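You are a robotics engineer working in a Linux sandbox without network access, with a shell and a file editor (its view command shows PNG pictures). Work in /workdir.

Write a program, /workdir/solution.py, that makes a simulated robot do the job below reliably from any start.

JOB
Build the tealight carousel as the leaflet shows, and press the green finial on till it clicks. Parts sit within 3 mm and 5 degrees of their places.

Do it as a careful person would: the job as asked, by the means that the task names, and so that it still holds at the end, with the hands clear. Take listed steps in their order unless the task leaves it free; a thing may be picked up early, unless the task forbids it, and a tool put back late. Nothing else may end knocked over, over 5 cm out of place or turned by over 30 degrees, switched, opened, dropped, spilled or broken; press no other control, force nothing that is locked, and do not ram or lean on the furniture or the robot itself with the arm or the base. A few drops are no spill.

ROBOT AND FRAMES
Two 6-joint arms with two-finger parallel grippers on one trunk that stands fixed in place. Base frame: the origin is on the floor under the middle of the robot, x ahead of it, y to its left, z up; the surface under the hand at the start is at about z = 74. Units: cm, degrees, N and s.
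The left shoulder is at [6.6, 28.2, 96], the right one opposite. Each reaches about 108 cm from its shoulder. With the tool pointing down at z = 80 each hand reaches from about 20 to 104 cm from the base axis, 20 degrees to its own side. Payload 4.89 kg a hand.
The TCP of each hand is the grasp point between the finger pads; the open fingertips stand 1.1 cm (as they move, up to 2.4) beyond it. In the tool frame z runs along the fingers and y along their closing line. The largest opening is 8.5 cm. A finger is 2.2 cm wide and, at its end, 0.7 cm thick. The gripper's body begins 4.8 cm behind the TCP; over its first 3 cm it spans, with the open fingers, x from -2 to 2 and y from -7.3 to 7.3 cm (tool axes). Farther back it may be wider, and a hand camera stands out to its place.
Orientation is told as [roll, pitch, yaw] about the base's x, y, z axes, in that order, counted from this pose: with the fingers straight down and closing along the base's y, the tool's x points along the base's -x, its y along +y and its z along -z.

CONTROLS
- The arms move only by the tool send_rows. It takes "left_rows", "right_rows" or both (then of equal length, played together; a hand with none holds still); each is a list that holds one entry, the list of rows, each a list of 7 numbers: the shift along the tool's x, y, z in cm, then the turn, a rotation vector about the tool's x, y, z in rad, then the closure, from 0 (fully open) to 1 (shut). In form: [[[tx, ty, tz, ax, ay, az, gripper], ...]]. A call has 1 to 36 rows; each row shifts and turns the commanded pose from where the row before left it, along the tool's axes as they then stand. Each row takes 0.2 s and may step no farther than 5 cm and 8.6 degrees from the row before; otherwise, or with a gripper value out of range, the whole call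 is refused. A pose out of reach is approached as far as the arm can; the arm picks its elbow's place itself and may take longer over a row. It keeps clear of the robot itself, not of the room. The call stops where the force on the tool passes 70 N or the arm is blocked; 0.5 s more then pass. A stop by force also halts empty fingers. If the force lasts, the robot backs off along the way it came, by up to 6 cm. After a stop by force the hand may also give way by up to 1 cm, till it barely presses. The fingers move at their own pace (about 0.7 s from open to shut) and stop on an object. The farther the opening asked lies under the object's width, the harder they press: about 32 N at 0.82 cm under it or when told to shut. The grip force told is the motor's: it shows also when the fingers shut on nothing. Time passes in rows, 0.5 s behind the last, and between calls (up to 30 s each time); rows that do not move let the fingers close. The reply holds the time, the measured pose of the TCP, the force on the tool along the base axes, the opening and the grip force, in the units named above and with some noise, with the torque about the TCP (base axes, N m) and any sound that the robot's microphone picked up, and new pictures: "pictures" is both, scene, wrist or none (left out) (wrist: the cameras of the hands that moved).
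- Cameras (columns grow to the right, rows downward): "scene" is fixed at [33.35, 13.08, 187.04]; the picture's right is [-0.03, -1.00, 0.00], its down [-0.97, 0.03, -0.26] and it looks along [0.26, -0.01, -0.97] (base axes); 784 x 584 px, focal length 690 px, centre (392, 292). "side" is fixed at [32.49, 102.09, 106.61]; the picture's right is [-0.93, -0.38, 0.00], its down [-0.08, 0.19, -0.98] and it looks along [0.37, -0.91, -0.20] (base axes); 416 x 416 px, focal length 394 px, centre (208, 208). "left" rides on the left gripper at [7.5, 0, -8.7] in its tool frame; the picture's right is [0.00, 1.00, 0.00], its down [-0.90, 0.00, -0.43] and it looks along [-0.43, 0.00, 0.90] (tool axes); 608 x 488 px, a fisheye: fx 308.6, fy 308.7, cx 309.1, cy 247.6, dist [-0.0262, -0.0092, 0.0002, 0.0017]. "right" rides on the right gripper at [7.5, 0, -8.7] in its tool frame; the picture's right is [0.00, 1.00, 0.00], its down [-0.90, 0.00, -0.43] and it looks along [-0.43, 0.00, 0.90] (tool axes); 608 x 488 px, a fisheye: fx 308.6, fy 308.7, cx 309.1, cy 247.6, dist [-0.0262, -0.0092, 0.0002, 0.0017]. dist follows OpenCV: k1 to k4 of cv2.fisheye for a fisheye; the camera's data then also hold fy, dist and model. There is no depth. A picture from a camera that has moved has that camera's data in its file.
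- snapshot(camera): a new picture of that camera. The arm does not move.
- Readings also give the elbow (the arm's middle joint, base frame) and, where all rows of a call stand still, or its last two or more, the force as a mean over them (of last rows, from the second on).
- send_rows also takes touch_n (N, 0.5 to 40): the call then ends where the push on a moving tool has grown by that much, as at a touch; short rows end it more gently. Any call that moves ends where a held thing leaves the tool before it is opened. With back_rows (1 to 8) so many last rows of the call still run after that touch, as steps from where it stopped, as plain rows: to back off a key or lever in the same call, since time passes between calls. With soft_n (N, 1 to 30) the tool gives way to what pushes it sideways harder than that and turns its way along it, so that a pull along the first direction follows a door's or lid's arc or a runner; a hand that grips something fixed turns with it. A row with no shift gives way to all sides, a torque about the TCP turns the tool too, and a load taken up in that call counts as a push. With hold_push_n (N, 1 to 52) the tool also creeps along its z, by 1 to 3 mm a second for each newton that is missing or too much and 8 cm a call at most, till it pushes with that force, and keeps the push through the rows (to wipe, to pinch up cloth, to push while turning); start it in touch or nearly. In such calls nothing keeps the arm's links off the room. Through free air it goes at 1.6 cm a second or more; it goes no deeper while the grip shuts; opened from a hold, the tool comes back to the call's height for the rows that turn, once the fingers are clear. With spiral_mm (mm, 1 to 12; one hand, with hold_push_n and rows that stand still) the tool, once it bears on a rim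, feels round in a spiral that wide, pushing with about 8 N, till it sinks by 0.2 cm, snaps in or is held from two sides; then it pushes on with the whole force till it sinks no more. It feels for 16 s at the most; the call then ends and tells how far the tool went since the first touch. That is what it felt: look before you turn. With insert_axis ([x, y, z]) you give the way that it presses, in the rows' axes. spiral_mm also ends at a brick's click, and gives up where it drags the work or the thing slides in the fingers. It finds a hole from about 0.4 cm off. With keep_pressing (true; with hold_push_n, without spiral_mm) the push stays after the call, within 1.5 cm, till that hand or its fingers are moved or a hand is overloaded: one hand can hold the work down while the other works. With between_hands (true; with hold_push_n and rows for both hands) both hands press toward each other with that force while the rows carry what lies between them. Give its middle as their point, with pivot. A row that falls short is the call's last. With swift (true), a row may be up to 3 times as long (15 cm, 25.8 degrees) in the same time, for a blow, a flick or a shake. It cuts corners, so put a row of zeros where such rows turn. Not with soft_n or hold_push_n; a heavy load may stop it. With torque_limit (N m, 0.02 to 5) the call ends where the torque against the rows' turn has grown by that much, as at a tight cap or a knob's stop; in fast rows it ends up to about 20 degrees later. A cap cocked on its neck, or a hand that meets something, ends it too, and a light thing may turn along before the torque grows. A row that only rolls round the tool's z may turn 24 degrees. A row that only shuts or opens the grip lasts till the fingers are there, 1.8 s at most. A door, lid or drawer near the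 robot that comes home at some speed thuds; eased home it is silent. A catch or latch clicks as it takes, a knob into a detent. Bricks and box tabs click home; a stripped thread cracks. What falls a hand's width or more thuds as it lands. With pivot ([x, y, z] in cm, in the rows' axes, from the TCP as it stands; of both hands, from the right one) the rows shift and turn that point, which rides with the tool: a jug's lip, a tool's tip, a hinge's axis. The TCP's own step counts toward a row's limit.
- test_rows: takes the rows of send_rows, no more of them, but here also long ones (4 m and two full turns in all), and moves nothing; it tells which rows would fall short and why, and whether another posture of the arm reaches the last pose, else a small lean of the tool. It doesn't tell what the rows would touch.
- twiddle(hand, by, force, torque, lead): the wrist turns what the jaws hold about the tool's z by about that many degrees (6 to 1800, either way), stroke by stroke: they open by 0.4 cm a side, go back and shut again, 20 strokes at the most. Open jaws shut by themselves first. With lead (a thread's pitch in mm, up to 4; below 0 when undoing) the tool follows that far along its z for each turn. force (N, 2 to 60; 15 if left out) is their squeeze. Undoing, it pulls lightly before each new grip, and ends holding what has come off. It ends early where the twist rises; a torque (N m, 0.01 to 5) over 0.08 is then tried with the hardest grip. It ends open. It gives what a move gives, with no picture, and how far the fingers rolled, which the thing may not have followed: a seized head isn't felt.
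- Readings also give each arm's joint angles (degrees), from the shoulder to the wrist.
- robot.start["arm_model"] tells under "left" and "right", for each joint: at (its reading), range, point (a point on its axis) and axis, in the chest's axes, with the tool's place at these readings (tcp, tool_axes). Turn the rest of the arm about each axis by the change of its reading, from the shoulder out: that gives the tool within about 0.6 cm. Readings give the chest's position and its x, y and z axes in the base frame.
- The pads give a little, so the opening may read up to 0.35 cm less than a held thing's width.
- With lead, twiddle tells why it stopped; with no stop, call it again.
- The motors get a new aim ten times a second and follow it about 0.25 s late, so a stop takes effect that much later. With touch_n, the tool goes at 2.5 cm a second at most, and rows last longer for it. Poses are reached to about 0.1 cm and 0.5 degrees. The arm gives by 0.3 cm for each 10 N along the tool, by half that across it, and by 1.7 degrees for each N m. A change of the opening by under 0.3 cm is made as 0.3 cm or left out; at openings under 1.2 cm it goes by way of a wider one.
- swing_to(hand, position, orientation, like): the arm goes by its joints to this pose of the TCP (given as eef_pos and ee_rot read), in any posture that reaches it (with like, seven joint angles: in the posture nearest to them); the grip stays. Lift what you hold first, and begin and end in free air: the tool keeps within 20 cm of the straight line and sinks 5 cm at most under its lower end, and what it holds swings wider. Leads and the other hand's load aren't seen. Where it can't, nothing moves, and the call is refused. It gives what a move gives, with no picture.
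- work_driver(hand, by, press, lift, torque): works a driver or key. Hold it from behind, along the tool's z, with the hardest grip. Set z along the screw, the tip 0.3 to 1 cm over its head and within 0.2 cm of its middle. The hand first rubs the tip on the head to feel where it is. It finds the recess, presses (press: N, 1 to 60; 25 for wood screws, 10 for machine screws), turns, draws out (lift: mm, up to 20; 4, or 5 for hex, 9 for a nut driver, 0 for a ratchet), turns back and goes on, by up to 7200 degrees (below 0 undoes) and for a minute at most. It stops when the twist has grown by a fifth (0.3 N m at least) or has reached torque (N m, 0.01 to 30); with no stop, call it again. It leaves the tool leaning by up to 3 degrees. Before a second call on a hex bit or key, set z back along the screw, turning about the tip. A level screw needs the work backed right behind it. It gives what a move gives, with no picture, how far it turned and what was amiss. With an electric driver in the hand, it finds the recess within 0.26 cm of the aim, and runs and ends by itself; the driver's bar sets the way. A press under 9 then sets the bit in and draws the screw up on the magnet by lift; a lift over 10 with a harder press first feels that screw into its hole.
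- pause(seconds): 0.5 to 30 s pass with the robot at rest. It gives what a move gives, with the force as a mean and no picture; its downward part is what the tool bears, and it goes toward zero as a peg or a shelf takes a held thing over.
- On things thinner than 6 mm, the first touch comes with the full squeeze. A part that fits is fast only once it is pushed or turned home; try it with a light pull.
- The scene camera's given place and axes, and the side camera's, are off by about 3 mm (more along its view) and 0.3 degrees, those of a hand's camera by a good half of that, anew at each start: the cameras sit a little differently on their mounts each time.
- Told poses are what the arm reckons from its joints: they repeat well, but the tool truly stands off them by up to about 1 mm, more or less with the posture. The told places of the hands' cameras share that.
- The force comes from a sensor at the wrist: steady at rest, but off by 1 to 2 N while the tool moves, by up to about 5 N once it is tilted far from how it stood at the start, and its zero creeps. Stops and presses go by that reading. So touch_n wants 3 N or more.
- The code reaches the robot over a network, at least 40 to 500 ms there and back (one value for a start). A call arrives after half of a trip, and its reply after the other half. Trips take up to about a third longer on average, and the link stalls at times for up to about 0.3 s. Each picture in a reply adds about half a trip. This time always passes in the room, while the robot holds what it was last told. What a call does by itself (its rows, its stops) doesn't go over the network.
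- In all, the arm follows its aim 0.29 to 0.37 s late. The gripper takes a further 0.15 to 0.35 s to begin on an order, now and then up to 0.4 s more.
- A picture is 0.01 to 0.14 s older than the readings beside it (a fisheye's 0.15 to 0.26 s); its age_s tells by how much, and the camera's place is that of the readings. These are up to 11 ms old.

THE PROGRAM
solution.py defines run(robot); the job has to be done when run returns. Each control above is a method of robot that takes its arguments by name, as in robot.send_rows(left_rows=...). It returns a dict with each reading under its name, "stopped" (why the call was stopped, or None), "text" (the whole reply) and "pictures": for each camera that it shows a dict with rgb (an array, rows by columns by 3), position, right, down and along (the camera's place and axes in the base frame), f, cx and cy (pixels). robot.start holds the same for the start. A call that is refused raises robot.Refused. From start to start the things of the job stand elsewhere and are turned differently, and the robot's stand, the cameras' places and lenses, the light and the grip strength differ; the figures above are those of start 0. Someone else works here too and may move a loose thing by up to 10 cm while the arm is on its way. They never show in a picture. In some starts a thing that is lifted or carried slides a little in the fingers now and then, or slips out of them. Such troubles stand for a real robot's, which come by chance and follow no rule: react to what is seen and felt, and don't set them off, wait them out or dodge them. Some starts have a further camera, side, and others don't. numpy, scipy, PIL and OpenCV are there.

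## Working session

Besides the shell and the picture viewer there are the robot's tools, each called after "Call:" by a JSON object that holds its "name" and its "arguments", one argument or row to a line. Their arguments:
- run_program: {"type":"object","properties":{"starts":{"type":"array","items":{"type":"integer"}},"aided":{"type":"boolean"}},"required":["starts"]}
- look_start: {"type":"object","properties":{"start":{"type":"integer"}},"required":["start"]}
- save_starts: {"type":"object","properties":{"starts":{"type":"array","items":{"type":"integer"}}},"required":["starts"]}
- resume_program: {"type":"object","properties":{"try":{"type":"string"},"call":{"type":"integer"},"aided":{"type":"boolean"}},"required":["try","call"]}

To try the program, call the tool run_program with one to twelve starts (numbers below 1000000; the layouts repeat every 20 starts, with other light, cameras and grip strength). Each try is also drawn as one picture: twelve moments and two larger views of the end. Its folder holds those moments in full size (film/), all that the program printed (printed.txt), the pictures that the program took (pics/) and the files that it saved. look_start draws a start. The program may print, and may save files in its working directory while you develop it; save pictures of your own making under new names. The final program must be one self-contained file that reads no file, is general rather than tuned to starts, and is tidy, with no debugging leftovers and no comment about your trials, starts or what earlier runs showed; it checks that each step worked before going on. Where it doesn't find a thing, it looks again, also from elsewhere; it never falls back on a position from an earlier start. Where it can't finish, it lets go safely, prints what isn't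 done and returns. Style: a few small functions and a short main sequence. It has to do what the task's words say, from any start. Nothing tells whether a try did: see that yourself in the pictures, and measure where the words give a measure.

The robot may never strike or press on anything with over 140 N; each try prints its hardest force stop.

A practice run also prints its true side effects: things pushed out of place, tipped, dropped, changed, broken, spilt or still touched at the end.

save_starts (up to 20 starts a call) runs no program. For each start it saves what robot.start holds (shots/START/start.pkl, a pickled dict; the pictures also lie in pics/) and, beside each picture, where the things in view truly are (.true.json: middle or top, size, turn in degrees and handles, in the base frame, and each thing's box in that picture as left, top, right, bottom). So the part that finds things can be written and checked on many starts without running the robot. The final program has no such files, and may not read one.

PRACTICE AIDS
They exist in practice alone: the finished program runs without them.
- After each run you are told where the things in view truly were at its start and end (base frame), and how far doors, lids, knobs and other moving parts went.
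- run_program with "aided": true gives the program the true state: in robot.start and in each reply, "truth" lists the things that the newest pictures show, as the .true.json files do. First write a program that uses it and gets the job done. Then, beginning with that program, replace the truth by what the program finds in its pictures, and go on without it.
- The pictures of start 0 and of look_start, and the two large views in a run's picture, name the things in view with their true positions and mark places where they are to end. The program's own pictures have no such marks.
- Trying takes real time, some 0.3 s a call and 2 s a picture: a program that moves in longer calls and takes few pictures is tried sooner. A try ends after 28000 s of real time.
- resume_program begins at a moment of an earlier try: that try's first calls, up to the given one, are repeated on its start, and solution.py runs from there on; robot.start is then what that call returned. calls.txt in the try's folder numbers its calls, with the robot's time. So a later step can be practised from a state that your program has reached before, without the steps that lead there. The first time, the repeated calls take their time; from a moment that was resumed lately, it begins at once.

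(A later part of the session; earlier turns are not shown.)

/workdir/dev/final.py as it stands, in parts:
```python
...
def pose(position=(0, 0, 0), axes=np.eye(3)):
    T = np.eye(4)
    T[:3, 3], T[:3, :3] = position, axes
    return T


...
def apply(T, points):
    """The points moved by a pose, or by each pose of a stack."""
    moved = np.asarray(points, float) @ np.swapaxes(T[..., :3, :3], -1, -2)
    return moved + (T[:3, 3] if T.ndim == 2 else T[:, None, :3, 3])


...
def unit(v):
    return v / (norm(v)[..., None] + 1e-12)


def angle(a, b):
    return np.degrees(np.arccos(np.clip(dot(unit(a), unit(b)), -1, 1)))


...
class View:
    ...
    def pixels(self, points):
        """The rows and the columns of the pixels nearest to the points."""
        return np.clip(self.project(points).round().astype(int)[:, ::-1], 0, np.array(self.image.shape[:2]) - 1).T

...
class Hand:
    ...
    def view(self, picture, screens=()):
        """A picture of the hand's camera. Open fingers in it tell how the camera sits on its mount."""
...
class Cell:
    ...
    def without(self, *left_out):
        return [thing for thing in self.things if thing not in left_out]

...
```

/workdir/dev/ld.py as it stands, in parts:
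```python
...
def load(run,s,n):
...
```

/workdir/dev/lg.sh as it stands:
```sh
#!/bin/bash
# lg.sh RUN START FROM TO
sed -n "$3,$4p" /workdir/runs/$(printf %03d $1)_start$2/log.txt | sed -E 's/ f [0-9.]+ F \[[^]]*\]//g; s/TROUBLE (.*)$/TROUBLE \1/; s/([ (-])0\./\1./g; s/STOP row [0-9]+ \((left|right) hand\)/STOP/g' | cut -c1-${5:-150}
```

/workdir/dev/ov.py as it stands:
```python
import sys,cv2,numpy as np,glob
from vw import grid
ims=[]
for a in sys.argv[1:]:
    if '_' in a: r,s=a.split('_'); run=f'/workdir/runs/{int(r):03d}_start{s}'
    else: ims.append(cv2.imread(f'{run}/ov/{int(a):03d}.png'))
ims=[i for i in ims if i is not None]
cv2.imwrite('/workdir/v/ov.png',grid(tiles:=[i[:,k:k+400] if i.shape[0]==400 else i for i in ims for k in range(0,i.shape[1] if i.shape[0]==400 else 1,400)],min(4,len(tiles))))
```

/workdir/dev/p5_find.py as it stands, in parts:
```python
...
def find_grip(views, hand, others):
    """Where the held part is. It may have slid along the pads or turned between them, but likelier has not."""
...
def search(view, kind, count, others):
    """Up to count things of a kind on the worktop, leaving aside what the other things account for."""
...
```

Call:
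{"name": "run_program", "arguments": {
  "starts": [44,45,46,47,48,49,50,51,52,53,54,55]
}}

```text
start 44: the program ran to its end; ended at 1109 s after 534 calls; force stops 0; side effects: none; picture: runs/027_start44/film.png
truly, at the start (base frame, cm): carousel base middle [66.1, 15.7, 76.0], turned -77.0 degrees; tealight middle [80.6, 33.1, 75.1], turned -101.0 degrees; tealight middle [62.1, 38.6, 75.1], turned -15.0 degrees; tealight middle [48.1, 36.5, 75.1], turned 26.0 degrees; tealight middle [74.3, 44.7, 75.1], turned -170.0 degrees; green mast middle [74.0, 38.2, 80.3], turned 91.0 degrees; brass spindle middle [63.9, 32.8, 77.5], turned -45.0 degrees; red hub middle [41.0, 4.0, 75.3], turned -88.0 degrees; wooden vane middle [51.4, 6.4, 75.1], turned -100.0 degrees; wooden vane middle [55.0, -20.7, 75.1], turned -93.0 degrees; wooden vane middle [73.0, -12.2, 76.5], turned 0.0 degrees; wooden vane middle [91.3, 12.7, 75.1], turned 39.0 degrees; wooden vane middle [76.5, -37.4, 75.1], turned -48.0 degrees; wooden vane middle [61.0, -36.6, 75.1], turned -107.0 degrees; green finial middle [74.7, -22.7, 74.9], turned -103.0 degrees; vane holder middle [67.2, -14.5, 75.4], turned -90.0 degrees
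truly, at the end (base frame, cm): carousel base middle [66.1, 15.7, 76.0], turned -77.0 degrees; tealight middle [69.6, 21.3, 76.9], turned -104.0 degrees; tealight middle [60.5, 19.2, 76.9], turned -41.0 degrees; tealight middle [71.7, 12.2, 76.9], turned 8.0 degrees; tealight middle [62.6, 10.1, 76.9], turned 158.0 degrees; green mast middle [66.1, 15.7, 81.5], turned 64.0 degrees; brass spindle middle [66.1, 15.7, 89.0], turned -63.0 degrees; red hub middle [66.1, 15.7, 90.0], turned -78.0 degrees; wooden vane middle [67.5, 9.4, 91.0], turned -78.0 degrees; wooden vane middle [61.3, 11.4, 91.0], turned -138.0 degrees; wooden vane middle [72.3, 13.7, 91.0], turned -18.0 degrees; wooden vane middle [60.0, 17.7, 91.0], turned 162.0 degrees; wooden vane middle [64.8, 22.0, 91.0], turned 102.0 degrees; wooden vane middle [70.9, 20.0, 91.0], turned 42.0 degrees; green finial middle [66.1, 15.7, 93.1], turned -77.0 degrees; pink tablet middle [36.9, -52.0, 79.0], turned -90.0 degrees
The carousel is built, and the finial has clicked on.

start 45: the program ran to its end; ended at 1178 s after 624 calls; force stops 0; side effects: none; picture: runs/027_start45/film.png
truly, at the start (base frame, cm): carousel base middle [66.3, 2.5, 76.0], turned -93.0 degrees; tealight middle [55.7, 25.6, 75.1], turned -104.0 degrees; tealight middle [73.0, 27.4, 75.1], turned 41.0 degrees; tealight middle [49.4, 20.2, 75.1], turned 69.0 degrees; tealight middle [42.1, 33.2, 75.1], turned -153.0 degrees; green mast middle [65.8, 29.2, 80.3], turned 92.0 degrees; brass spindle middle [88.0, 5.9, 77.5], turned -123.0 degrees; red hub middle [88.8, -0.7, 75.3], turned -164.0 degrees; wooden vane middle [46.8, 11.0, 75.1], turned 137.0 degrees; wooden vane middle [47.6, 0.0, 75.1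], turned 141.0 degrees; wooden vane middle [82.6, -43.0, 75.1], turned -17.0 degrees; wooden vane middle [40.6, -11.5, 75.1], turned -142.0 degrees; wooden vane middle [55.8, -19.6, 75.1], turned 55.0 degrees; wooden vane middle [87.8, -19.3, 75.1], turned 58.0 degrees; green finial middle [76.1, -11.9, 74.9], turned 157.0 degrees; vane holder middle [67.2, -24.5, 75.4], turned -90.0 degrees
truly, at the end (base frame, cm): carousel base middle [66.3, 2.6, 76.0], turned -93.0 degrees; tealight middle [71.2, 7.0, 76.9], turned -121.0 degrees; tealight middle [70.8, -2.3, 76.9], turned -105.0 degrees; tealight middle [61.9, 7.4, 76.9], turned 55.0 degrees; tealight middle [61.4, -1.9, 76.9], turned 173.0 degrees; green mast middle [66.3, 2.6, 81.5], turned 72.0 degrees; brass spindle middle [66.3, 2.6, 89.0], turned -136.0 degrees; red hub middle [66.3, 2.6, 90.0], turned -154.0 degrees; wooden vane middle [71.6, -1.0, 91.0], turned -34.0 degrees; wooden vane middle [65.8, -3.8, 91.0], turned -94.0 degrees; wooden vane middle [61.0, 6.2, 91.0], turned 146.0 degrees; wooden vane middle [72.1, 5.4, 91.0], turned 26.0 degrees; wooden vane middle [60.5, -0.2, 91.0], turned -154.0 degrees; wooden vane middle [66.8, 9.0, 91.0], turned 86.0 degrees; green finial middle [66.3, 2.6, 93.1], turned 129.0 degrees; pink tablet middle [36.9, -62.0, 79.0], turned -90.0 degrees
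Trouble: the tealight slipped out of the left hand.
Trouble: the right hand did not get hold of the tealight.
Trouble: the tealight slipped out of the left hand.
Trouble: the vane slipped out of the right hand.
The carousel is built, and the finial has clicked on.

start 46: the program ran to its end; ended at 1112 s after 528 calls; force stops 0; side effects: none; picture: runs/027_start46/film.png
truly, at the start (base frame, cm): carousel base middle [69.1, 15.9, 76.0], turned -93.0 degrees; tealight middle [54.4, 11.7, 75.1], turned -178.0 degrees; tealight middle [43.3, 12.0, 75.1], turned -81.0 degrees; tealight middle [60.2, 34.2, 75.1], turned 119.0 degrees; tealight middle [49.7, 35.5, 75.1], turned 75.0 degrees; green mast middle [69.0, 37.1, 80.3], turned 91.0 degrees; brass spindle middle [83.9, 8.2, 77.5], turned -72.0 degrees; red hub middle [46.9, 2.1, 75.3], turned 71.0 degrees; wooden vane middle [47.7, -9.3, 75.1], turned 11.0 degrees; wooden vane middle [84.1, -9.5, 75.1], turned -91.0 degrees; wooden vane middle [58.6, -9.7, 75.1], turned 124.0 degrees; wooden vane middle [61.0, -24.1, 75.2], turned -75.0 degrees; wooden vane middle [63.9, -37.2, 75.1], turned -154.0 degrees; wooden vane middle [73.0, -26.0, 76.5], turned 0.0 degrees; green finial middle [52.9, -20.6, 74.9], turned 130.0 degrees; vane holder middle [67.2, -14.5, 75.4], turned -90.0 degrees
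truly, at the end (base frame, cm): carousel base middle [69.1, 15.9, 76.0], turned -93.0 degrees; tealight middle [64.3, 11.5, 76.9], turned 178.0 degrees; tealight middle [73.6, 11.0, 76.9], turned -68.0 degrees; tealight middle [64.7, 20.7, 76.9], turned 100.0 degrees; tealight middle [74.0, 20.4, 76.9], turned 58.0 degrees; green mast middle [69.1, 15.9, 81.5], turned 77.0 degrees; brass spindle middle [69.1, 15.9, 89.0], turned -65.0 degrees; red hub middle [69.2, 15.9, 90.0], turned 88.0 degrees; wooden vane middle [74.8, 18.9, 91.0], turned 28.0 degrees; wooden vane middle [74.6, 12.5, 91.0], turned -32.0 degrees; wooden vane middle [68.9, 9.5, 91.0], turned -92.0 degrees; wooden vane middle [63.7, 19.3, 91.0], turned 148.0 degrees; wooden vane middle [63.5, 12.9, 91.0], turned -152.0 degrees; wooden vane middle [69.4, 22.4, 91.0], turned 88.0 degrees; green finial middle [69.1, 15.9, 93.1], turned -77.0 degrees; pink tablet middle [36.9, -52.0, 79.0], turned -90.0 degrees
The carousel is built, and the finial has clicked on.

start 47: the program ran to its end; ended at 1047 s after 526 calls; force stops 0; side effects: none; picture: runs/027_start47/film.png
truly, at the start (base frame, cm): carousel base middle [60.0, 10.6, 76.0], turned -81.0 degrees; tealight middle [75.9, 3.0, 75.1], turned 93.0 degrees; tealight middle [80.3, 39.8, 75.1], turned -99.0 degrees; tealight middle [65.4, 37.1, 75.1], turned -30.0 degrees; tealight middle [39.3, 28.7, 75.1], turned -9.0 degrees; green mast middle [76.4, 27.8, 80.3], turned 82.0 degrees; brass spindle middle [66.4, 30.5, 77.5], turned -164.0 degrees; red hub middle [57.3, -7.2, 75.3], turned -177.0 degrees; wooden vane middle [62.1, -19.2, 75.1], turned -121.0 degrees; wooden vane middle [61.0, -33.9, 75.1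], turned -119.0 degrees; wooden vane middle [86.1, -15.7, 75.1], turned 11.0 degrees; wooden vane middle [43.4, -15.2, 75.1], turned 156.0 degrees; wooden vane middle [74.5, -25.1, 76.5], turned 2.0 degrees; wooden vane middle [71.3, -37.1, 75.1], turned 173.0 degrees; green finial middle [77.2, -9.4, 74.9], turned 23.0 degrees; mast holder middle [76.0, 25.1, 75.3], turned -98.0 degrees
truly, at the end (base frame, cm): carousel base middle [60.0, 10.6, 76.0], turned -81.0 degrees; tealight middle [65.4, 6.6, 76.9], turned 88.0 degrees; tealight middle [56.1, 5.3, 76.9], turned -124.0 degrees; tealight middle [63.9, 16.0, 76.9], turned -53.0 degrees; tealight middle [54.7, 14.5, 76.9], turned -23.0 degrees; green mast middle [60.0, 10.6, 81.5], turned 60.0 degrees; brass spindle middle [60.1, 10.6, 89.0], turned 173.0 degrees; red hub middle [60.1, 10.5, 90.0], turned -171.0 degrees; wooden vane middle [66.4, 11.6, 91.0], turned 9.0 degrees; wooden vane middle [56.0, 15.5, 91.0], turned 129.0 degrees; wooden vane middle [62.3, 16.6, 91.0], turned 69.0 degrees; wooden vane middle [57.8, 4.5, 91.0], turned -111.0 degrees; wooden vane middle [64.2, 5.5, 91.0], turned -51.0 degrees; wooden vane middle [53.7, 9.5, 91.0], turned -171.0 degrees; green finial middle [60.1, 10.6, 93.1], turned 144.0 degrees; pink tablet middle [36.9, -57.0, 79.0], turned -90.0 degrees
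The carousel is built, and the finial has clicked on.

start 48: the program ran to its end; ended at 1200 s after 560 calls; force stops 0; side effects: none; picture: runs/027_start48/film.png
truly, at the start (base frame, cm): carousel base middle [67.5, 15.6, 76.0], turned -93.0 degrees; tealight middle [62.4, 52.8, 75.1], turned -159.0 degrees; tealight middle [47.0, 30.4, 75.1], turned -72.0 degrees; tealight middle [56.3, 42.1, 75.1], turned -103.0 degrees; tealight middle [54.4, 33.5, 75.1], turned -13.0 degrees; green mast middle [74.2, 41.3, 80.3], turned 60.0 degrees; brass spindle middle [48.3, 18.6, 77.5], turned 11.0 degrees; red hub middle [88.8, -13.3, 75.3], turned -19.0 degrees; wooden vane middle [70.1, -2.7, 75.1], turned 106.0 degrees; wooden vane middle [86.4, 6.9, 75.1], turned 41.0 degrees; wooden vane middle [71.2, -12.2, 76.5], turned 0.0 degrees; wooden vane middle [74.0, -27.0, 75.1], turned -81.0 degrees; wooden vane middle [48.7, -4.2, 75.1], turned 79.0 degrees; wooden vane middle [51.7, -16.2, 75.1], turned 137.0 degrees; green finial middle [49.0, 11.7, 74.9], turned -117.0 degrees; vane holder middle [65.3, -14.5, 75.4], turned -90.0 degrees
truly, at the end (base frame, cm): carousel base middle [67.5, 15.6, 76.0], turned -93.0 degrees; tealight middle [71.9, 10.6, 76.9], turned 164.0 degrees; tealight middle [72.4, 20.0, 76.9], turned -79.0 degrees; tealight middle [62.6, 11.1, 76.9], turned -134.0 degrees; tealight middle [63.1, 20.5, 76.9], turned -34.0 degrees; green mast middle [67.5, 15.6, 81.5], turned 36.0 degrees; brass spindle middle [67.5, 15.6, 89.0], turned 9.0 degrees; red hub middle [67.5, 15.6, 90.0], turned -3.0 degrees; wooden vane middle [64.0, 10.2, 91.0], turned -123.0 degrees; wooden vane middle [71.1, 20.9, 91.0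], turned 57.0 degrees; wooden vane middle [73.9, 15.2, 91.0], turned -3.0 degrees; wooden vane middle [61.1, 15.9, 91.0], turned 177.0 degrees; wooden vane middle [64.6, 21.3, 91.0], turned 117.0 degrees; wooden vane middle [70.4, 9.8, 91.0], turned -63.0 degrees; green finial middle [67.5, 15.6, 93.1], turned 104.0 degrees; pink tablet middle [36.9, -52.0, 79.0], turned -90.0 degrees
Trouble: the vane slipped out of the right hand.
The carousel is built, and the finial has clicked on.

start 49: the program ran to its end; ended at 1251 s after 598 calls; force stops 0; side effects: none; picture: runs/027_start49/film.png
truly, at the start (base frame, cm): carousel base middle [76.5, 8.4, 76.0], turned -82.0 degrees; tealight middle [70.2, 47.0, 75.1], turned -111.0 degrees; tealight middle [62.3, 30.5, 75.1], turned -128.0 degrees; tealight middle [61.2, 12.1, 75.1], turned -133.0 degrees; tealight middle [56.1, 19.2, 75.1], turned -27.0 degrees; green mast middle [74.6, 35.5, 80.3], turned 79.0 degrees; brass spindle middle [74.4, 24.1, 77.5], turned 63.0 degrees; red hub middle [54.8, -5.1, 75.3], turned 133.0 degrees; wooden vane middle [46.1, 13.2, 75.1], turned 155.0 degrees; wooden vane middle [85.7, -16.8, 75.1], turned -153.0 degrees; wooden vane middle [57.5, -37.8, 75.1], turned -20.0 degrees; wooden vane middle [58.1, -20.5, 75.1], turned -48.0 degrees; wooden vane middle [60.7, -31.8, 75.1], turned 143.0 degrees; wooden vane middle [86.0, -30.8, 75.1], turned -120.0 degrees; green finial middle [91.5, -6.7, 74.9], turned -86.0 degrees; vane holder middle [72.2, -19.5, 75.4], turned -90.0 degrees
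truly, at the end (base frame, cm): carousel base middle [76.5, 8.4, 76.0], turned -82.0 degrees; tealight middle [72.6, 3.1, 76.9], turned -147.0 degrees; tealight middle [80.4, 13.6, 76.9], turned -145.0 degrees; tealight middle [81.8, 4.5, 76.9], turned -134.0 degrees; tealight middle [71.2, 12.4, 76.9], turned -21.0 degrees; green mast middle [76.5, 8.4, 81.5], turned 51.0 degrees; brass spindle middle [76.5, 8.4, 89.0], turned 57.0 degrees; red hub middle [76.5, 8.4, 90.0], turned 159.0 degrees; wooden vane middle [77.5, 2.0, 91.0], turned -81.0 degrees; wooden vane middle [81.6, 12.4, 91.0], turned 39.0 degrees; wooden vane middle [75.6, 14.8, 91.0], turned 99.0 degrees; wooden vane middle [82.6, 6.1, 91.0], turned -21.0 degrees; wooden vane middle [70.5, 10.7, 91.0], turned 159.0 degrees; wooden vane middle [71.5, 4.4, 91.0], turned -141.0 degrees; green finial middle [76.5, 8.4, 93.1], turned 136.0 degrees; pink tablet middle [41.9, -57.0, 79.0], turned -90.0 degrees
Trouble: the tealight slipped out of the left hand.
Trouble: the vane slipped out of the right hand.
The carousel is built, and the finial has clicked on.

start 50: the program ran to its end; ended at 1199 s after 593 calls; force stops 0; side effects: none; picture: runs/027_start50/film.png
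truly, at the start (base frame, cm): carousel base middle [65.2, 8.8, 76.0], turned 7.0 degrees; tealight middle [82.3, -0.5, 75.1], turned 65.0 degrees; tealight middle [49.6, 10.9, 75.1], turned -145.0 degrees; tealight middle [80.4, 7.2, 75.1], turned 0.0 degrees; tealight middle [58.5, 42.3, 75.1], turned -112.0 degrees; green mast middle [67.9, 36.8, 80.3], turned 83.0 degrees; brass spindle middle [73.5, 25.3, 77.5], turned -165.0 degrees; red hub middle [40.2, -12.2, 75.3], turned 124.0 degrees; wooden vane middle [59.9, -25.7, 75.1], turned -24.0 degrees; wooden vane middle [42.6, -0.2, 75.1], turned -136.0 degrees; wooden vane middle [57.3, -36.6, 75.1], turned 81.0 degrees; wooden vane middle [80.4, -26.7, 75.1], turned 150.0 degrees; wooden vane middle [74.0, -40.8, 75.1], turned 79.0 degrees; wooden vane middle [93.8, -2.2, 75.1], turned -32.0 degrees; green finial middle [55.7, -8.9, 74.9], turned -82.0 degrees; mast holder middle [67.6, 34.0, 75.3], turned -97.0 degrees
truly, at the end (base frame, cm): carousel base middle [65.2, 8.8, 76.0], turned 7.0 degrees; tealight middle [70.4, 4.7, 76.9], turned 70.0 degrees; tealight middle [60.1, 12.9, 76.9], turned -139.0 degrees; tealight middle [69.4, 14.0, 76.9], turned 5.0 degrees; tealight middle [61.2, 3.6, 76.9], turned -155.0 degrees; green mast middle [65.3, 8.8, 81.5], turned 55.0 degrees; brass spindle middle [65.3, 8.8, 89.0], turned -176.0 degrees; red hub middle [65.2, 8.8, 90.0], turned 156.0 degrees; wooden vane middle [70.5, 12.6, 91.0], turned 36.0 degrees; wooden vane middle [66.0, 2.4, 91.0], turned -84.0 degrees; wooden vane middle [60.0, 5.0, 91.0], turned -144.0 degrees; wooden vane middle [64.5, 15.2, 91.0], turned 96.0 degrees; wooden vane middle [59.3, 11.4, 91.0], turned 156.0 degrees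; wooden vane middle [71.1, 6.2, 91.0], turned -24.0 degrees; green finial middle [65.3, 8.8, 93.1], turned -82.0 degrees; pink tablet middle [36.9, -57.0, 79.0], turned -90.0 degrees
Trouble: the vane slipped out of the left hand.
The carousel is built, and the finial has clicked on.

start 51: the program ran to its end; ended at 1137 s after 544 calls; force stops 0; side effects: none; picture: runs/027_start51/film.png
truly, at the start (base frame, cm): carousel base middle [66.3, 18.7, 76.0], turned -87.0 degrees; tealight middle [64.6, 51.8, 75.1], turned -115.0 degrees; tealight middle [40.8, 18.3, 75.1], turned -157.0 degrees; tealight middle [53.5, 3.8, 75.1], turned 126.0 degrees; tealight middle [37.6, 38.1, 75.1], turned 167.0 degrees; green mast middle [67.9, 40.7, 80.3], turned 81.0 degrees; brass spindle middle [58.4, 34.7, 77.5], turned -171.0 degrees; red hub middle [47.1, 31.1, 75.3], turned -89.0 degrees; wooden vane middle [39.9, 1.0, 75.1], turned 14.0 degrees; wooden vane middle [69.0, -0.7, 76.5], turned 6.0 degrees; wooden vane middle [51.0, -21.4, 75.1], turned -106.0 degrees; wooden vane middle [84.9, -17.0, 75.1], turned -9.0 degrees; wooden vane middle [64.7, -33.7, 75.1], turned 164.0 degrees; wooden vane middle [56.5, -27.3, 75.1], turned -102.0 degrees; green finial middle [88.6, 14.9, 74.9], turned -51.0 degrees; mast holder middle [67.5, 37.9, 75.3], turned -99.0 degrees
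truly, at the end (base frame, cm): carousel base middle [66.3, 18.7, 76.0], turned -87.0 degrees; tealight middle [61.4, 23.0, 76.9], turned -144.0 degrees; tealight middle [71.2, 14.3, 76.9], turned -153.0 degrees; tealight middle [61.9, 13.8, 76.9], turned 146.0 degrees; tealight middle [70.7, 23.6, 76.9], turned 143.0 degrees; green mast middle [66.3, 18.7, 81.5], turned 62.0 degrees; brass spindle middle [66.3, 18.7, 89.0], turned -179.0 degrees; red hub middle [66.3, 18.7, 90.0], turned -86.0 degrees; wooden vane middle [61.0, 15.0, 91.0], turned -146.0 degrees; wooden vane middle [71.6, 22.3, 91.0], turned 34.0 degrees; wooden vane middle [60.5, 21.4, 91.0], turned 154.0 degrees; wooden vane middle [65.8, 25.1, 91.0], turned 94.0 degrees; wooden vane middle [66.8, 12.2, 91.0], turned -86.0 degrees; wooden vane middle [72.1, 15.9, 91.0], turned -26.0 degrees; green finial middle [66.3, 18.7, 93.1], turned -159.0 degrees; pink tablet middle [31.9, -47.0, 79.0], turned -90.0 degrees
Trouble: the vane slipped out of the left hand.
The carousel is built, and the finial has clicked on.

start 52: the program ran to its end; ended at 1202 s after 552 calls; force stops 0; side effects: none; picture: runs/027_start52/film.png
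truly, at the start (base frame, cm): carousel base middle [61.7, 8.5, 76.0], turned -165.0 degrees; tealight middle [38.8, 37.3, 75.1], turned 110.0 degrees; tealight middle [58.7, 26.1, 75.1], turned 170.0 degrees; tealight middle [41.1, 24.8, 75.1], turned -15.0 degrees; tealight middle [55.8, 44.4, 75.1], turned -109.0 degrees; green mast middle [69.7, 32.3, 80.3], turned 91.0 degrees; brass spindle middle [80.5, 2.0, 77.5], turned -157.0 degrees; red hub middle [39.5, 8.2, 75.3], turned -160.0 degrees; wooden vane middle [67.5, -12.5, 75.1], turned -98.0 degrees; wooden vane middle [87.9, -9.2, 75.1], turned -45.0 degrees; wooden vane middle [42.2, -28.6, 75.1], turned -137.0 degrees; wooden vane middle [35.3, -4.9, 75.1], turned -110.0 degrees; wooden vane middle [84.7, -21.2, 75.1], turned -79.0 degrees; wooden vane middle [73.4, -29.2, 75.1], turned 4.0 degrees; green finial middle [52.5, -22.5, 74.9], turned 148.0 degrees; mast holder middle [69.7, 29.5, 75.3], turned -89.0 degrees
truly, at the end (base frame, cm): carousel base middle [61.7, 8.5, 76.0], turned -165.0 degrees; tealight middle [58.3, 2.8, 76.9], turned 78.0 degrees; tealight middle [65.1, 14.2, 76.9], turned 154.0 degrees; tealight middle [56.1, 11.8, 76.9], turned -33.0 degrees; tealight middle [67.4, 5.1, 76.9], turned -150.0 degrees; green mast middle [61.7, 8.5, 81.5], turned 71.0 degrees; brass spindle middle [61.7, 8.5, 89.0], turned -158.0 degrees; red hub middle [61.7, 8.5, 90.0], turned -135.0 degrees; wooden vane middle [63.5, 2.3, 91.0], turned -75.0 degrees; wooden vane middle [66.3, 13.1, 91.0], turned 45.0 degrees; wooden vane middle [55.5, 10.1, 91.0], turned 165.0 degrees; wooden vane middle [68.0, 6.9, 91.0], turned -15.0 degrees; wooden vane middle [57.2, 3.9, 91.0], turned -135.0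 degrees; wooden vane middle [60.1, 14.7, 91.0], turned 105.0 degrees; green finial middle [61.7, 8.5, 93.1], turned -75.0 degrees; pink tablet middle [31.9, -57.0, 79.0], turned -90.0 degrees
Trouble: the tealight is not where it was.
The carousel is built, and the finial has clicked on.

start 53: the program ran to its end; ended at 1128 s after 538 calls; force stops 0; side effects: none; picture: runs/027_start53/film.png
truly, at the start (base frame, cm): carousel base middle [65.0, 11.2, 76.0], turned -91.0 degrees; tealight middle [64.3, 48.6, 75.1], turned -71.0 degrees; tealight middle [56.1, 35.5, 75.1], turned -155.0 degrees; tealight middle [80.3, -2.0, 75.1], turned -123.0 degrees; tealight middle [36.6, 25.0, 75.1], turned -7.0 degrees; green mast middle [71.7, 31.7, 80.3], turned 93.0 degrees; brass spindle middle [62.3, 28.3, 77.5], turned 64.0 degrees; red hub middle [42.9, 17.3, 75.3], turned -21.0 degrees; wooden vane middle [53.7, -14.8, 75.1], turned -123.0 degrees; wooden vane middle [50.1, 1.1, 75.1], turned 77.0 degrees; wooden vane middle [74.3, -14.1, 75.1], turned 82.0 degrees; wooden vane middle [43.0, -25.4, 75.1], turned -139.0 degrees; wooden vane middle [70.5, -34.2, 75.1], turned -114.0 degrees; wooden vane middle [40.0, -7.1, 75.1], turned 157.0 degrees; green finial middle [69.5, -10.0, 74.9], turned 149.0 degrees; vane holder middle [62.2, -19.5, 75.4], turned -90.0 degrees
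truly, at the end (base frame, cm): carousel base middle [65.0, 11.2, 76.0], turned -91.0 degrees; tealight middle [69.6, 6.5, 76.9], turned -104.0 degrees; tealight middle [60.4, 15.9, 76.9], turned -170.0 degrees; tealight middle [60.2, 6.5, 76.9], turned -124.0 degrees; tealight middle [69.7, 15.8, 76.9], turned -5.0 degrees; green mast middle [65.0, 11.2, 81.5], turned 68.0 degrees; brass spindle middle [65.0, 11.2, 89.0], turned 53.0 degrees; red hub middle [65.0, 11.2, 90.0], turned -30.0 degrees; wooden vane middle [65.0, 4.7, 91.0], turned -90.0 degrees; wooden vane middle [70.6, 8.0, 91.0], turned -30.0 degrees; wooden vane middle [70.5, 14.4, 91.0], turned 30.0 degrees; wooden vane middle [65.0, 17.6, 91.0], turned 90.0 degrees; wooden vane middle [59.4, 14.3, 91.0], turned 150.0 degrees; wooden vane middle [59.4, 7.9, 91.0], turned -150.0 degrees; green finial middle [65.0, 11.2, 93.1], turned -89.0 degrees; pink tablet middle [31.9, -57.0, 79.0], turned -90.0 degrees
The carousel is built, and the finial has clicked on.

start 54: the program ran to its end; ended at 1132 s after 555 calls; force stops 0; side effects: none; picture: runs/027_start54/film.png
truly, at the start (base frame, cm): carousel base middle [67.9, 13.5, 76.0], turned -90.0 degrees; tealight middle [63.5, 39.8, 75.1], turned -70.0 degrees; tealight middle [67.0, 32.0, 75.1], turned -156.0 degrees; tealight middle [50.5, 16.7, 75.1], turned -20.0 degrees; tealight middle [60.6, 48.0, 75.1], turned 57.0 degrees; green mast middle [74.1, 37.7, 80.3], turned 88.0 degrees; brass spindle middle [62.0, 26.3, 77.5], turned -149.0 degrees; red hub middle [59.1, -7.1, 75.3], turned -70.0 degrees; wooden vane middle [88.3, 5.3, 75.1], turned -135.0 degrees; wooden vane middle [50.1, 7.6, 75.1],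 turned -179.0 degrees; wooden vane middle [81.9, -5.4, 75.1], turned -57.0 degrees; wooden vane middle [44.0, -9.4, 75.1], turned -120.0 degrees; wooden vane middle [49.6, -5.3, 75.1], turned 87.0 degrees; wooden vane middle [84.5, -28.9, 75.1], turned -133.0 degrees; green finial middle [55.6, -34.6, 74.9], turned 49.0 degrees; vane holder middle [67.2, -14.5, 75.4], turned -90.0 degrees
truly, at the end (base frame, cm): carousel base middle [67.9, 13.5, 76.0], turned -90.0 degrees; tealight middle [72.6, 8.8, 76.9], turned -98.0 degrees; tealight middle [72.6, 18.2, 76.9], turned -162.0 degrees; tealight middle [63.2, 18.1, 76.9], turned -21.0 degrees; tealight middle [63.2, 8.8, 76.9], turned 24.0 degrees; green mast middle [67.9, 13.5, 81.5], turned 60.0 degrees; brass spindle middle [67.9, 13.5, 89.0], turned -161.0 degrees; red hub middle [67.9, 13.5, 90.0], turned -59.0 degrees; wooden vane middle [74.4, 13.6, 91.0], turned 1.0 degrees; wooden vane middle [71.2, 8.0, 91.0], turned -59.0 degrees; wooden vane middle [64.8, 7.9, 91.0], turned -119.0 degrees; wooden vane middle [64.6, 19.0, 91.0], turned 121.0 degrees; wooden vane middle [71.0, 19.1, 91.0], turned 61.0 degrees; wooden vane middle [61.5, 13.4, 91.0], turned -179.0 degrees; green finial middle [67.9, 13.5, 93.1], turned -88.0 degrees; pink tablet middle [36.9, -52.0, 79.0], turned -90.0 degrees
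Trouble: the finial is not where it was.
The carousel is built, and the finial has clicked on.

start 55: the program ran to its end; ended at 1219 s after 535 calls; force stops 0; side effects: none; picture: runs/027_start55/film.png
truly, at the start (base frame, cm): carousel base middle [65.9, 15.3, 76.0], turned 15.0 degrees; tealight middle [42.0, 24.7, 75.1], turned 57.0 degrees; tealight middle [61.0, 41.2, 75.1], turned -98.0 degrees; tealight middle [46.9, 16.5, 75.1], turned 176.0 degrees; tealight middle [50.5, 50.5, 75.1], turned -95.0 degrees; green mast middle [69.4, 40.2, 80.3], turned 75.0 degrees; brass spindle middle [61.0, 35.5, 77.5], turned -173.0 degrees; red hub middle [47.4, -6.9, 75.3], turned 171.0 degrees; wooden vane middle [68.0, -3.0, 76.5], turned 0.0 degrees; wooden vane middle [44.6, -29.6, 75.1], turned -168.0 degrees; wooden vane middle [85.8, -8.1, 75.1], turned 143.0 degrees; wooden vane middle [33.8, 8.0, 75.1], turned 141.0 degrees; wooden vane middle [35.1, -3.0, 75.1], turned 149.0 degrees; wooden vane middle [74.0, -27.7, 75.1], turned 118.0 degrees; green finial middle [48.2, -15.1, 74.9], turned 41.0 degrees; vane holder middle [62.2, -14.5, 75.4], turned -90.0 degrees
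truly, at the end (base frame, cm): carousel base middle [65.9, 15.3, 76.0], turned 15.0 degrees; tealight middle [69.3, 21.0, 76.9], turned 62.0 degrees; tealight middle [60.3, 18.7, 76.9], turned -129.0 degrees; tealight middle [62.6, 9.7, 76.9], turned 176.0 degrees; tealight middle [71.7, 11.9, 76.9], turned -141.0 degrees; green mast middle [65.9, 15.4, 81.5], turned 56.0 degrees; brass spindle middle [65.9, 15.3, 89.0], turned 161.0 degrees; red hub middle [66.0, 15.4, 90.0], turned -166.0 degrees; wooden vane middle [72.2, 16.9, 91.0], turned 14.0 degrees; wooden vane middle [61.5, 20.0, 91.0], turned 134.0 degrees; wooden vane middle [70.4, 10.7, 91.0], turned -46.0 degrees; wooden vane middle [64.2, 9.2, 91.0], turned -106.0 degrees; wooden vane middle [59.7, 13.8, 91.0], turned -166.0 degrees; wooden vane middle [67.7, 21.6, 91.0], turned 74.0 degrees; green finial middle [66.0, 15.4, 93.1], turned -90.0 degrees; pink tablet middle [31.9, -52.0, 79.0], turned -90.0 degrees
The carousel is built, and the finial has clicked on.
```

```bash
cd /workdir/dev; python st.py 27; grep -B9 -A3 "the right hand did not get hold" ../runs/027_start45/log.txt | cut -c1-190; for s in 52 54; do echo; grep -B3 -A4 "is not where" ../runs/027_start$s/log.txt | cut -c1-150 | grep -v "measure vane"; done
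```

```text
tealight 48 stop -0.15 0.01 0.10 seated 0.00 0.00 0.00 SHORT []
mast 12 stop -0.07 0.08 0.17 seated -0.00 0.00 -0.00 SHORT []
spindle 12 stop 0.01 0.11 0.16 seated 0.00 0.00 0.00 SHORT []
hub 12 stop -0.03 0.03 0.07 seated -0.00 0.00 -0.00 SHORT []
vane 72 stop -0.14 -0.02 0.07 seated -0.00 0.00 -0.00 SHORT []
finial 12 stop -0.19 -0.01 0.32 seated -0.00 0.00 -0.00 SHORT []
slid vane 44#202(.80 -.08 .16 -7.8) 44#210(.83 -.01 .02 4.2) 48#223(.93 -.14 .18 4.6) 49#136(.79 -.12 .31 6.7) 50#174(.86 -.10 .11 4.3)
slid tealight 45#63(.74 -.16 .44 1.0)
slid finial 45#280(.90 .25 .25 -16.6)
held finial .85 | held hub .93 | held mast .74 | held spindle .82 | held tealight .80 .55@49#52 | held vane .83 | locate base .92 | locate finial .95 | locate hub .92 | locate mast .75 | locate spindle .94 | locate tealight .89 .06@49#14 .24@45#80 | locate vane .90 .38@49#125 | measure base .88 | measure finial .92 .00@54#222 | measure hub .96 | measure mast .82 | measure spindle .89 | measure tealight .89 .00@52#36 .61@49#33 | measure vane .89 | side base .82 | side hub .95 | side mast .83 | side spindle .94 .55@50#94 | tumbled tealight .38 .13@49#6 .38@49#15 | tumbled vane .70 .15@49#126
39 measure base 0.89 (66.34 2.56 73.97) yaw 87.3 tilt 0.1 d [0.03 0.01 0.01]
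40 measure tealight 0.63 (71.17 6.94 75.76) yaw -16.0 tilt 1.4 d [-0.03 -0.08  0.  ]
41 measure tealight 0.98 (61.90 7.41 75.81) yaw -17.6 tilt 1.2 d [ 0.02 -0.06  0.04]
42 install tealight 2 t=139.4
43 locate tealight 0.91 (42.12 33.17 74.18) yaw -1.7 tilt 1.3
44 wick [0.08] -1.0
45 pick 7.9 right w 3.8 final False tilt 9 in-part 170 at [42. 33. 76.]
46 measure tealight 0.87 (42.16 33.22 75.74) yaw -2.5 tilt 179.1 d [ 0.06  0.07 -0.13]
47 missed right t=164.5 gap 3.4 f 0.1 F [-0.5, 0.3, 0.3] 
48 TROUBLE left t=149.2 gap 8.51 f 0.0 F [-0.6, 1.1, -0.3] at [ 33.  58. 106.] right t=167.7 gap 5.24 f 0.1 F [0.0, 0.0, -0.1] at [42. 34. 81.] the right hand did not get hold of the tealigh
49 measure base 0.90 (66.38 2.58 74.02) yaw 87.4 tilt 0.1 d [0.04 0.02 0.05]
50 measure tealight 0.76 (71.24 6.98 75.83) yaw -13.2 tilt 1.2 d [0.03 0.   0.01]
51 measure tealight 0.98 (61.91 7.43 75.84) yaw -18.6 tilt 1.1 d [-0.01  0.01  0.02]

34 wick [0.32] 1.0
35 pick 0.9 left w 3.8 final True tilt 1 in-part 0 at [56. 44. 74.]
36 measure tealight 0.00 (55.75 44.40 74.11) yaw 0.2 tilt 0.9 d [ 0. -0.  0.]
37 TROUBLE left t=143.4 gap 5.21 f 0.1 F [0.4, -0.5, 0.0] at [56. 44. 82.] right t=120.5 gap 8.5 f 0.0 F [0.9, 0.1, -0.2] at [ 33. -58. 106.] the teal
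38 measure base 0.89 (61.74 8.53 74.05) yaw 14.6 tilt 0.1 d [ 0.02  0.03 -0.  ]
39 measure tealight 0.83 (65.10 14.22 75.88) yaw -13.0 tilt 0.9 d [ 0.   -0.04  0.03]
40 measure tealight 0.98 (56.08 11.85 75.88) yaw -13.5 tilt 1.0 d [ 0.02 -0.04  0.02]
41 install tealight 2 t=150.8

220 locate finial 0.96 (54.53 -35.91 74.88) yaw -133.1 tilt 89.8
221 pick 6.5 right w 1.78 final False tilt 0 in-part 90 at [ 55. -36.  75.]
222 measure finial 0.00 (54.53 -35.91 74.88) yaw -133.1 tilt 89.8 d [-0.  0.  0.]
223 TROUBLE left t=999.7 gap 8.53 f 0.1 F [0.3, -0.4, 0.7] at [ 33.  58. 106.] right t=1004.8 gap 3.21 f 0.1 F [0.2, 0.5, 0.0] at [ 54. -36.  82.] the
224 moved [('finial', array([ 55.6, -34.6,  74.9]))]
225 survey {}
226 measure base 0.83 (67.96 13.50 73.99) yaw -0.3 tilt 0.1 d [ 0.02 -0.04  0.01]
227 measure tealight 0.97 (63.30 18.04 75.79) yaw -0.4 tilt 0.8 d [-0.   -0.11  0.  ]
```

```bash
cd /workdir/dev; ./lg.sh 27 45 51 90 150 | grep -v "measure base"; echo; ./lg.sh 27 49 3 36 130;  python ov.py 27_45 43 46 53 27_49 5 6 14 15
```

```text
51 measure tealight .98 (61.91 7.43 75.84) yaw -18.6 tilt 1.1 d [-.01  .01  .02]
52 install tealight 2 t=172.6
53 moved [('tealight', array([42.2, 33.2, 74.9]))]
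54 survey {}
55 locate tealight .86 (49.48 29.68 74.09) yaw 2.5 tilt .9
56 wick [0.28] 1.0
57 pick 1.1 left w 3.8 final True tilt 9 in-part 10 at [49. 30. 74.]
58 measure tealight .92 (49.52 29.69 74.15) yaw 2.1 tilt 1.2 d [0.03 .02 .06]
59 taken left t=194.1 gap 3.73 err .04 .01 .08 | -.0 -.2 .3
62 side base .79 (66.32 2.53 74.04) yaw 87.3 tilt .0 d [-.   -.03  .08]
63 held tealight .74 d -.16 .00 .44 | .1 1.0 .0
64 wick [0.1  .31] 1.0
65 in left t=224.2 gap 3.73 STOP: touch a  -.02 .01 .09 | -.2 -.1 .1
66 measure tealight .98 (61.41 -1.87 75.84) yaw -32.5 tilt .4 d [-.02  .01  .08]
67 seated -.03 -.01 .00 | -.3 .2 .3
68 install tealight 3 t=228.3
69 locate tealight .86 (73.05 27.41 74.12) yaw -1.7 tilt 1.4
70 wick [0.09] 1.0
71 pick 1.1 left w 3.8 final True tilt 1 in-part 0 at [73. 27. 74.]
72 measure tealight .78 (73.04 27.34 74.21) yaw .3 tilt 1.3 d [-.02 -.07  .09]
73 taken left t=243.4 gap 3.73 err -.02 .04 -.11 | .1 -.1 .1
74 TROUBLE left t=248.2 gap 3.36 STOP: the he at [76.  . 83.] right t=217.2 gap 8.51 at [ 33. -58. 106.] the tealight slipped out of the left hand  
76 measure tealight .63 (71.19 6.91 75.75) yaw -14.7 tilt 1.2 d [-.02 -.04  .  ]
77 measure tealight .98 (61.89 7.42 75.79) yaw -19.6 tilt .8 d [ .01 -.01  .04]
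78 measure tealight .98 (61.43 -1.88 75.80) yaw -31.2 tilt .6 d [ .01 -.01  .04]
79 install tealight 3 t=252.5
80 locate tealight .24 (76.67 -1.81 75.88) yaw -21.9 tilt 89.4
81 tumbled tealight .82 (76.09 7.00 74.97) yaw 24.1 tilt 32.1
82 wick [0.19] .8
83 pick 1.5 left w 3.8 final True tilt 14 in-part 20 at [76.  7. 75.]
84 measure tealight .88 (76.09 7.02 74.84) yaw 23.0 tilt 32.9 d [ .02  .02 -.13]
85 taken left t=271.9 gap 3.73 err -.06 .03 .01 | .1 -.0 .2
88 side base .76 (66.38 2.60 74.00) yaw 87.3 tilt .1 d [0.08 .04 .02]
89 held tealight .74 d .18 -.02 .08 | -.5 .1 .1
90 wick [0.34 .32] 1.0

3 locate base .73 (76.51 8.49 73.93) yaw 8.6 tilt .1
4 install tealight 0 t=24.6
5 locate tealight .67 (61.19 12.13 73.98) yaw -.9 tilt .8
6 tumbled tealight .13 (61.16 12.76 76.50) yaw 46.2 tilt 63.8
7 edges tealight .75 (61.21 12.15 73.99) yaw 1.1 tilt .7
8 wick [0.25 .16] 1.0
9 pick .9 left w 3.8 final True tilt 1 in-part 0 at [61. 12. 74.]
10 measure tealight .83 (61.18 12.10 73.90) yaw -.0 tilt .6 d [-.02 -.06 -.08]
11 taken left t=45.3 gap 3.72 err -.07 .01 -.08 | -.0 -.4 -.2
12 TROUBLE left t=47.7 gap 3.36 STOP: the hel at [61. 12. 81.] right t=9.6 gap 8.52 at [ 33. -58. 106.] the tealight slipped out o
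13 install tealight 0 t=47.7
14 locate tealight .06 (57.30 19.72 75.89) yaw 111.7 tilt 90.1
15 tumbled tealight .38 (56.13 19.24 73.96) yaw 19.6 tilt 2.3
16 edges tealight .73 (56.10 19.27 73.98) yaw 2.9 tilt 1.1
17 wick [0.19 .29] 1.0
18 pick 1.1 left w 3.8 final True tilt 1 in-part 0 at [56. 19. 74.]
19 measure tealight .74 (56.10 19.23 73.90) yaw 2.5 tilt .9 d [-.   -.05 -.08]
20 taken left t=68.7 gap 3.76 err -.08 -.02 -.01 | .2 -.2 -.1
21 measure base .83 (76.51 8.48 73.94) yaw 8.7 tilt .1 d [-.02 -.04 -.01]
22 measure base .80 (76.51 8.47 73.93) yaw 8.6 tilt .1 d [ .   -.01 -.  ]
23 side base .80 (76.53 8.44 74.03) yaw 8.6 tilt .1 d [ .02 -.03  .1 ]
24 held tealight .64 d .07 .04 -.02 | .9 .6 .0
25 wick [0.28 .53] 1.0
26 in left t=117.8 gap 3.76 STOP: touch a  .05 .02 -.09 | .1 -.2 -.0
27 measure tealight .80 (71.21 12.45 75.74) yaw 9.5 tilt .2 d [0.02 .07 .02]
28 seated .03 .07 .00 | -.1 .2 .9
29 install tealight 1 t=122.8
30 locate tealight .90 (62.32 30.61 74.06) yaw -1.6 tilt .8
31 wick [0.29] 1.0
32 pick .8 left w 3.8 final True tilt 1 in-part 0 at [62. 31. 74.]
33 measure tealight .61 (62.32 30.59 74.01) yaw -1.2 tilt .5 d [-.   -.02 -.05]
34 taken left t=136.1 gap 3.72 err .02 -.03 .01 | .1 -.1 -.0
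35 measure base .86 (76.49 8.46 73.91) yaw 8.6 tilt .0 d [-.02 -.   -.02]
36 measure base .80 (76.51 8.46 73.94) yaw 8.6 tilt .0 d [ .01 -.    .03][ WARN:0@0.015] global loadsave.cpp:275 findDecoder imread_('/workdir/runs/027_start45/ov/053.png'): can't open/read file: check file path/integrity
```

View /workdir/v/ov.png

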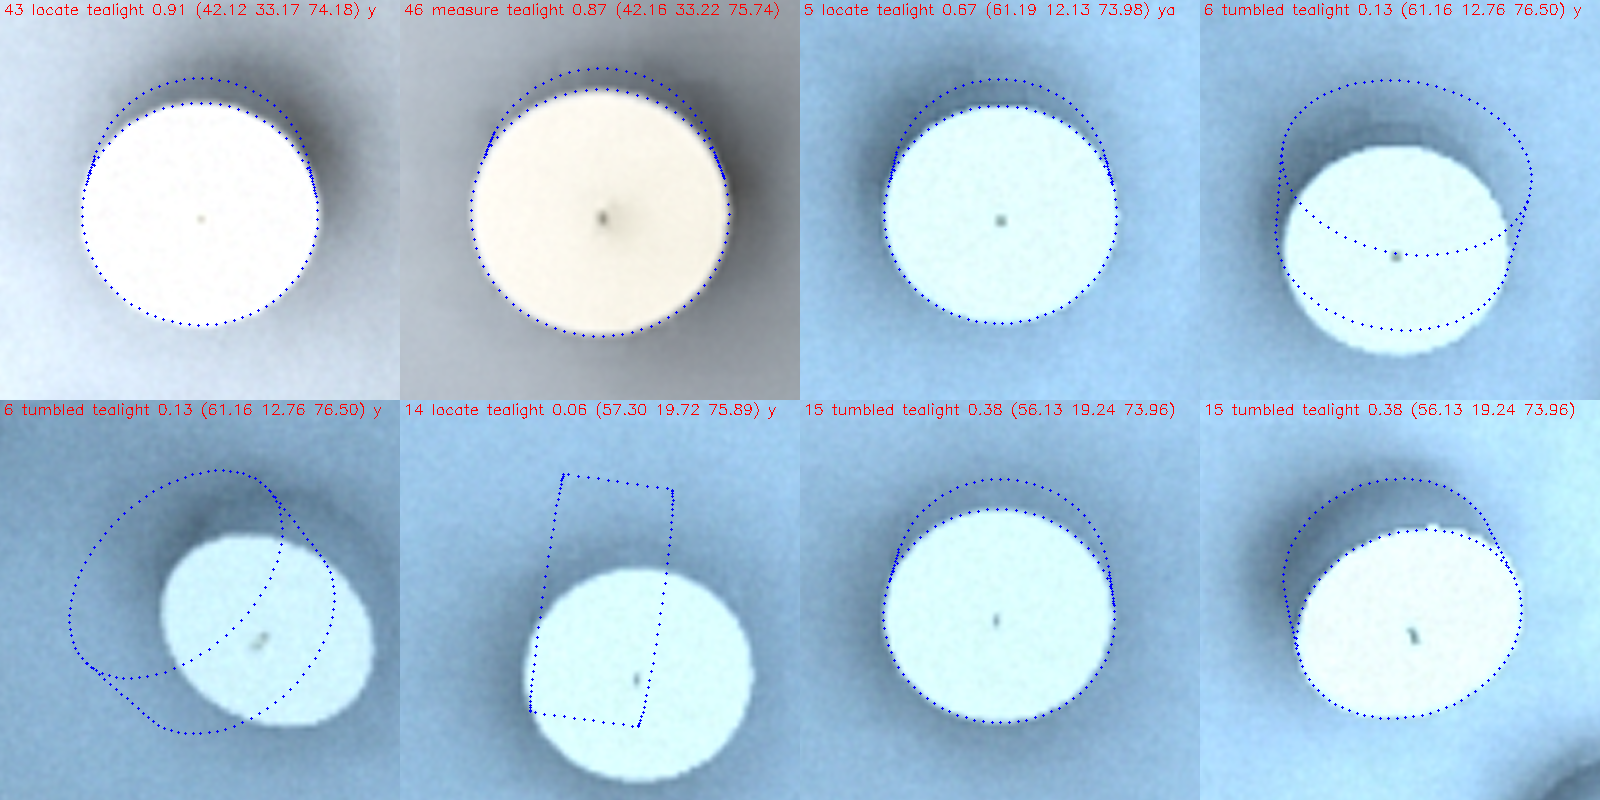

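```bash
cd /workdir/dev
cat > t40.py <<'EOF'
# wick statistics: centre of the wax (positive) against off-centre patches (negative)
import sys,re,glob,pickle
from ld import *
from multiprocessing import Pool
span=np.arange(-0.24,0.25,0.04)
def one(a):
    run,s,l=a; w=l.split(); n=int(w[0]); cell,view,hand=load(run,s,n); out=[]
    if hand is None or view.washed_out.mean()>.12: return out
    if w[1]=='held':
        h=next(h for h in cell.hands if h.held); views=cell.first+[view]; T=find_grip(views,h,cell.without(h.held)).pose
    else:
        p=np.array(re.search(r'\(([-\d.]+) ([-\d.]+) ([-\d.]+)\)',l).groups(),float); T=pose(p); views=[view]
        if float(re.search(r'tilt ([\d.]+)',l).group(1))>3: return out
    if T[2,2]<.95: return out
    for v in views:
        if not 15<angle(v.eye-T[:3,3],T[:3,2])<70: continue
        grey=v.image.mean(2).astype(np.uint8); c1=np.abs(1-grey/cv2.medianBlur(grey,9).clip(1))
        im=v.image.astype(np.uint8); c2=np.abs(1-im/cv2.medianBlur(im,9).clip(1)).max(2)
        toward=unit((apply(inv(T),v.eye))*(1,1,0)); aside=np.cross(Z,toward)
        spots=[0*X,.9*toward,.85*aside,-.85*aside]
        px=[tuple(v.pixels(apply(T,box(span,span,[1.8,2.1])+o))) for o in spots]
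        out.append((run,s,n,w[1],[c1[q].max() for q in px],[c2[q].max() for q in px],np.median(v.image[px[0]],0)))
    return out
if __name__=='__main__':
    jobs=[]
    for d in glob.glob('/workdir/runs/02[4-7]_*'):
        run,s=map(int,re.findall(r'\d+',d))
        if s!=275: jobs+=[(run,s,l) for l in open(d+'/log.txt') if l.split()[1] in ('locate','held') and l.split()[2]=='tealight' and float(l.split()[3])>.6]
    R=sum(Pool(2).map(one,jobs),[]); pickle.dump(R,open('/tmp/wick.pkl','wb')); print(len(R))
    for k in (4,5):
        for what in ('locate','held'):
            P=np.array([r[k] for r in R if r[3]==what]); print(k,what,'pos',np.percentile(P[:,0],[0,1,5,25,50]).round(3),'neg',np.percentile(P[:,1],[50,75,95,99,100]).round(3))
    for r in sorted(R,key=lambda r:r[5][0])[:14]: print(r[:4],np.round(r[4],3),np.round(r[5],3),r[6].round())
EOF
time OMP_NUM_THREADS=1 python t40.py
```

```text
434
4 locate pos [0.08 0.1  0.14 0.21 0.27] neg [0.01 0.01 0.02 0.02 0.02]
4 held pos [0.04 0.06 0.1  0.22 0.3 ] neg [0.07 0.23 0.55 0.66 0.83]
5 locate pos [0.1  0.12 0.16 0.23 0.29] neg [0.01 0.01 0.02 0.02 0.03]
5 held pos [0.06 0.07 0.11 0.24 0.32] neg [0.07 0.25 0.6  0.69 0.83]
(27, 54, 27, 'held') [0.05 0.29 0.12 0.43] [0.06 0.3  0.12 0.44] [55. 57. 59.]
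(24, 39, 27, 'held') [0.04 0.55 0.41 0.08] [0.06 0.6  0.42 0.08] [75. 72. 71.]
(27, 47, 55, 'held') [0.05 0.07 0.04 0.05] [0.06 0.07 0.05 0.04] [111. 109. 112.]
(27, 52, 66, 'held') [0.07 0.1  0.17 0.38] [0.07 0.1  0.18 0.42] [53. 58. 64.]
(25, 267, 65, 'held') [0.06 0.3  0.21 0.31] [0.08 0.3  0.22 0.32] [59. 60. 63.]
(24, 265, 63, 'held') [0.07 0.14 0.18 0.43] [0.09 0.14 0.19 0.48] [41. 44. 47.]
(27, 51, 55, 'held') [0.09 0.24 0.31 0.04] [0.09 0.29 0.33 0.04] [81. 81. 82.]
(24, 40, 27, 'held') [0.09 0.1  0.72 0.06] [0.09 0.11 0.79 0.06] [76. 70. 68.]
(27, 51, 27, 'held') [0.08 0.09 0.28 0.03] [0.09 0.11 0.26 0.03] [52. 54. 55.]
(27, 50, 27, 'held') [0.08 0.15 0.57 0.21] [0.09 0.15 0.61 0.21] [33. 38. 43.]
(27, 45, 43, 'locate') [0.08 0.01 0.01 0.01] [0.1  0.01 0.01 0.01] [254. 254. 254.]
(24, 43, 67, 'held') [0.09 0.11 0.08 0.36] [0.1  0.12 0.08 0.42] [40. 42. 44.]
(27, 55, 27, 'held') [0.09 0.08 0.2  0.64] [0.1  0.1  0.21 0.73] [38. 38. 38.]
(26, 297, 13, 'held') [0.09 0.62 0.47 0.08] [0.11 0.66 0.53 0.08] [59. 56. 57.]
real	1m5.964s
user	2m6.807s
sys	0m1.338s
```

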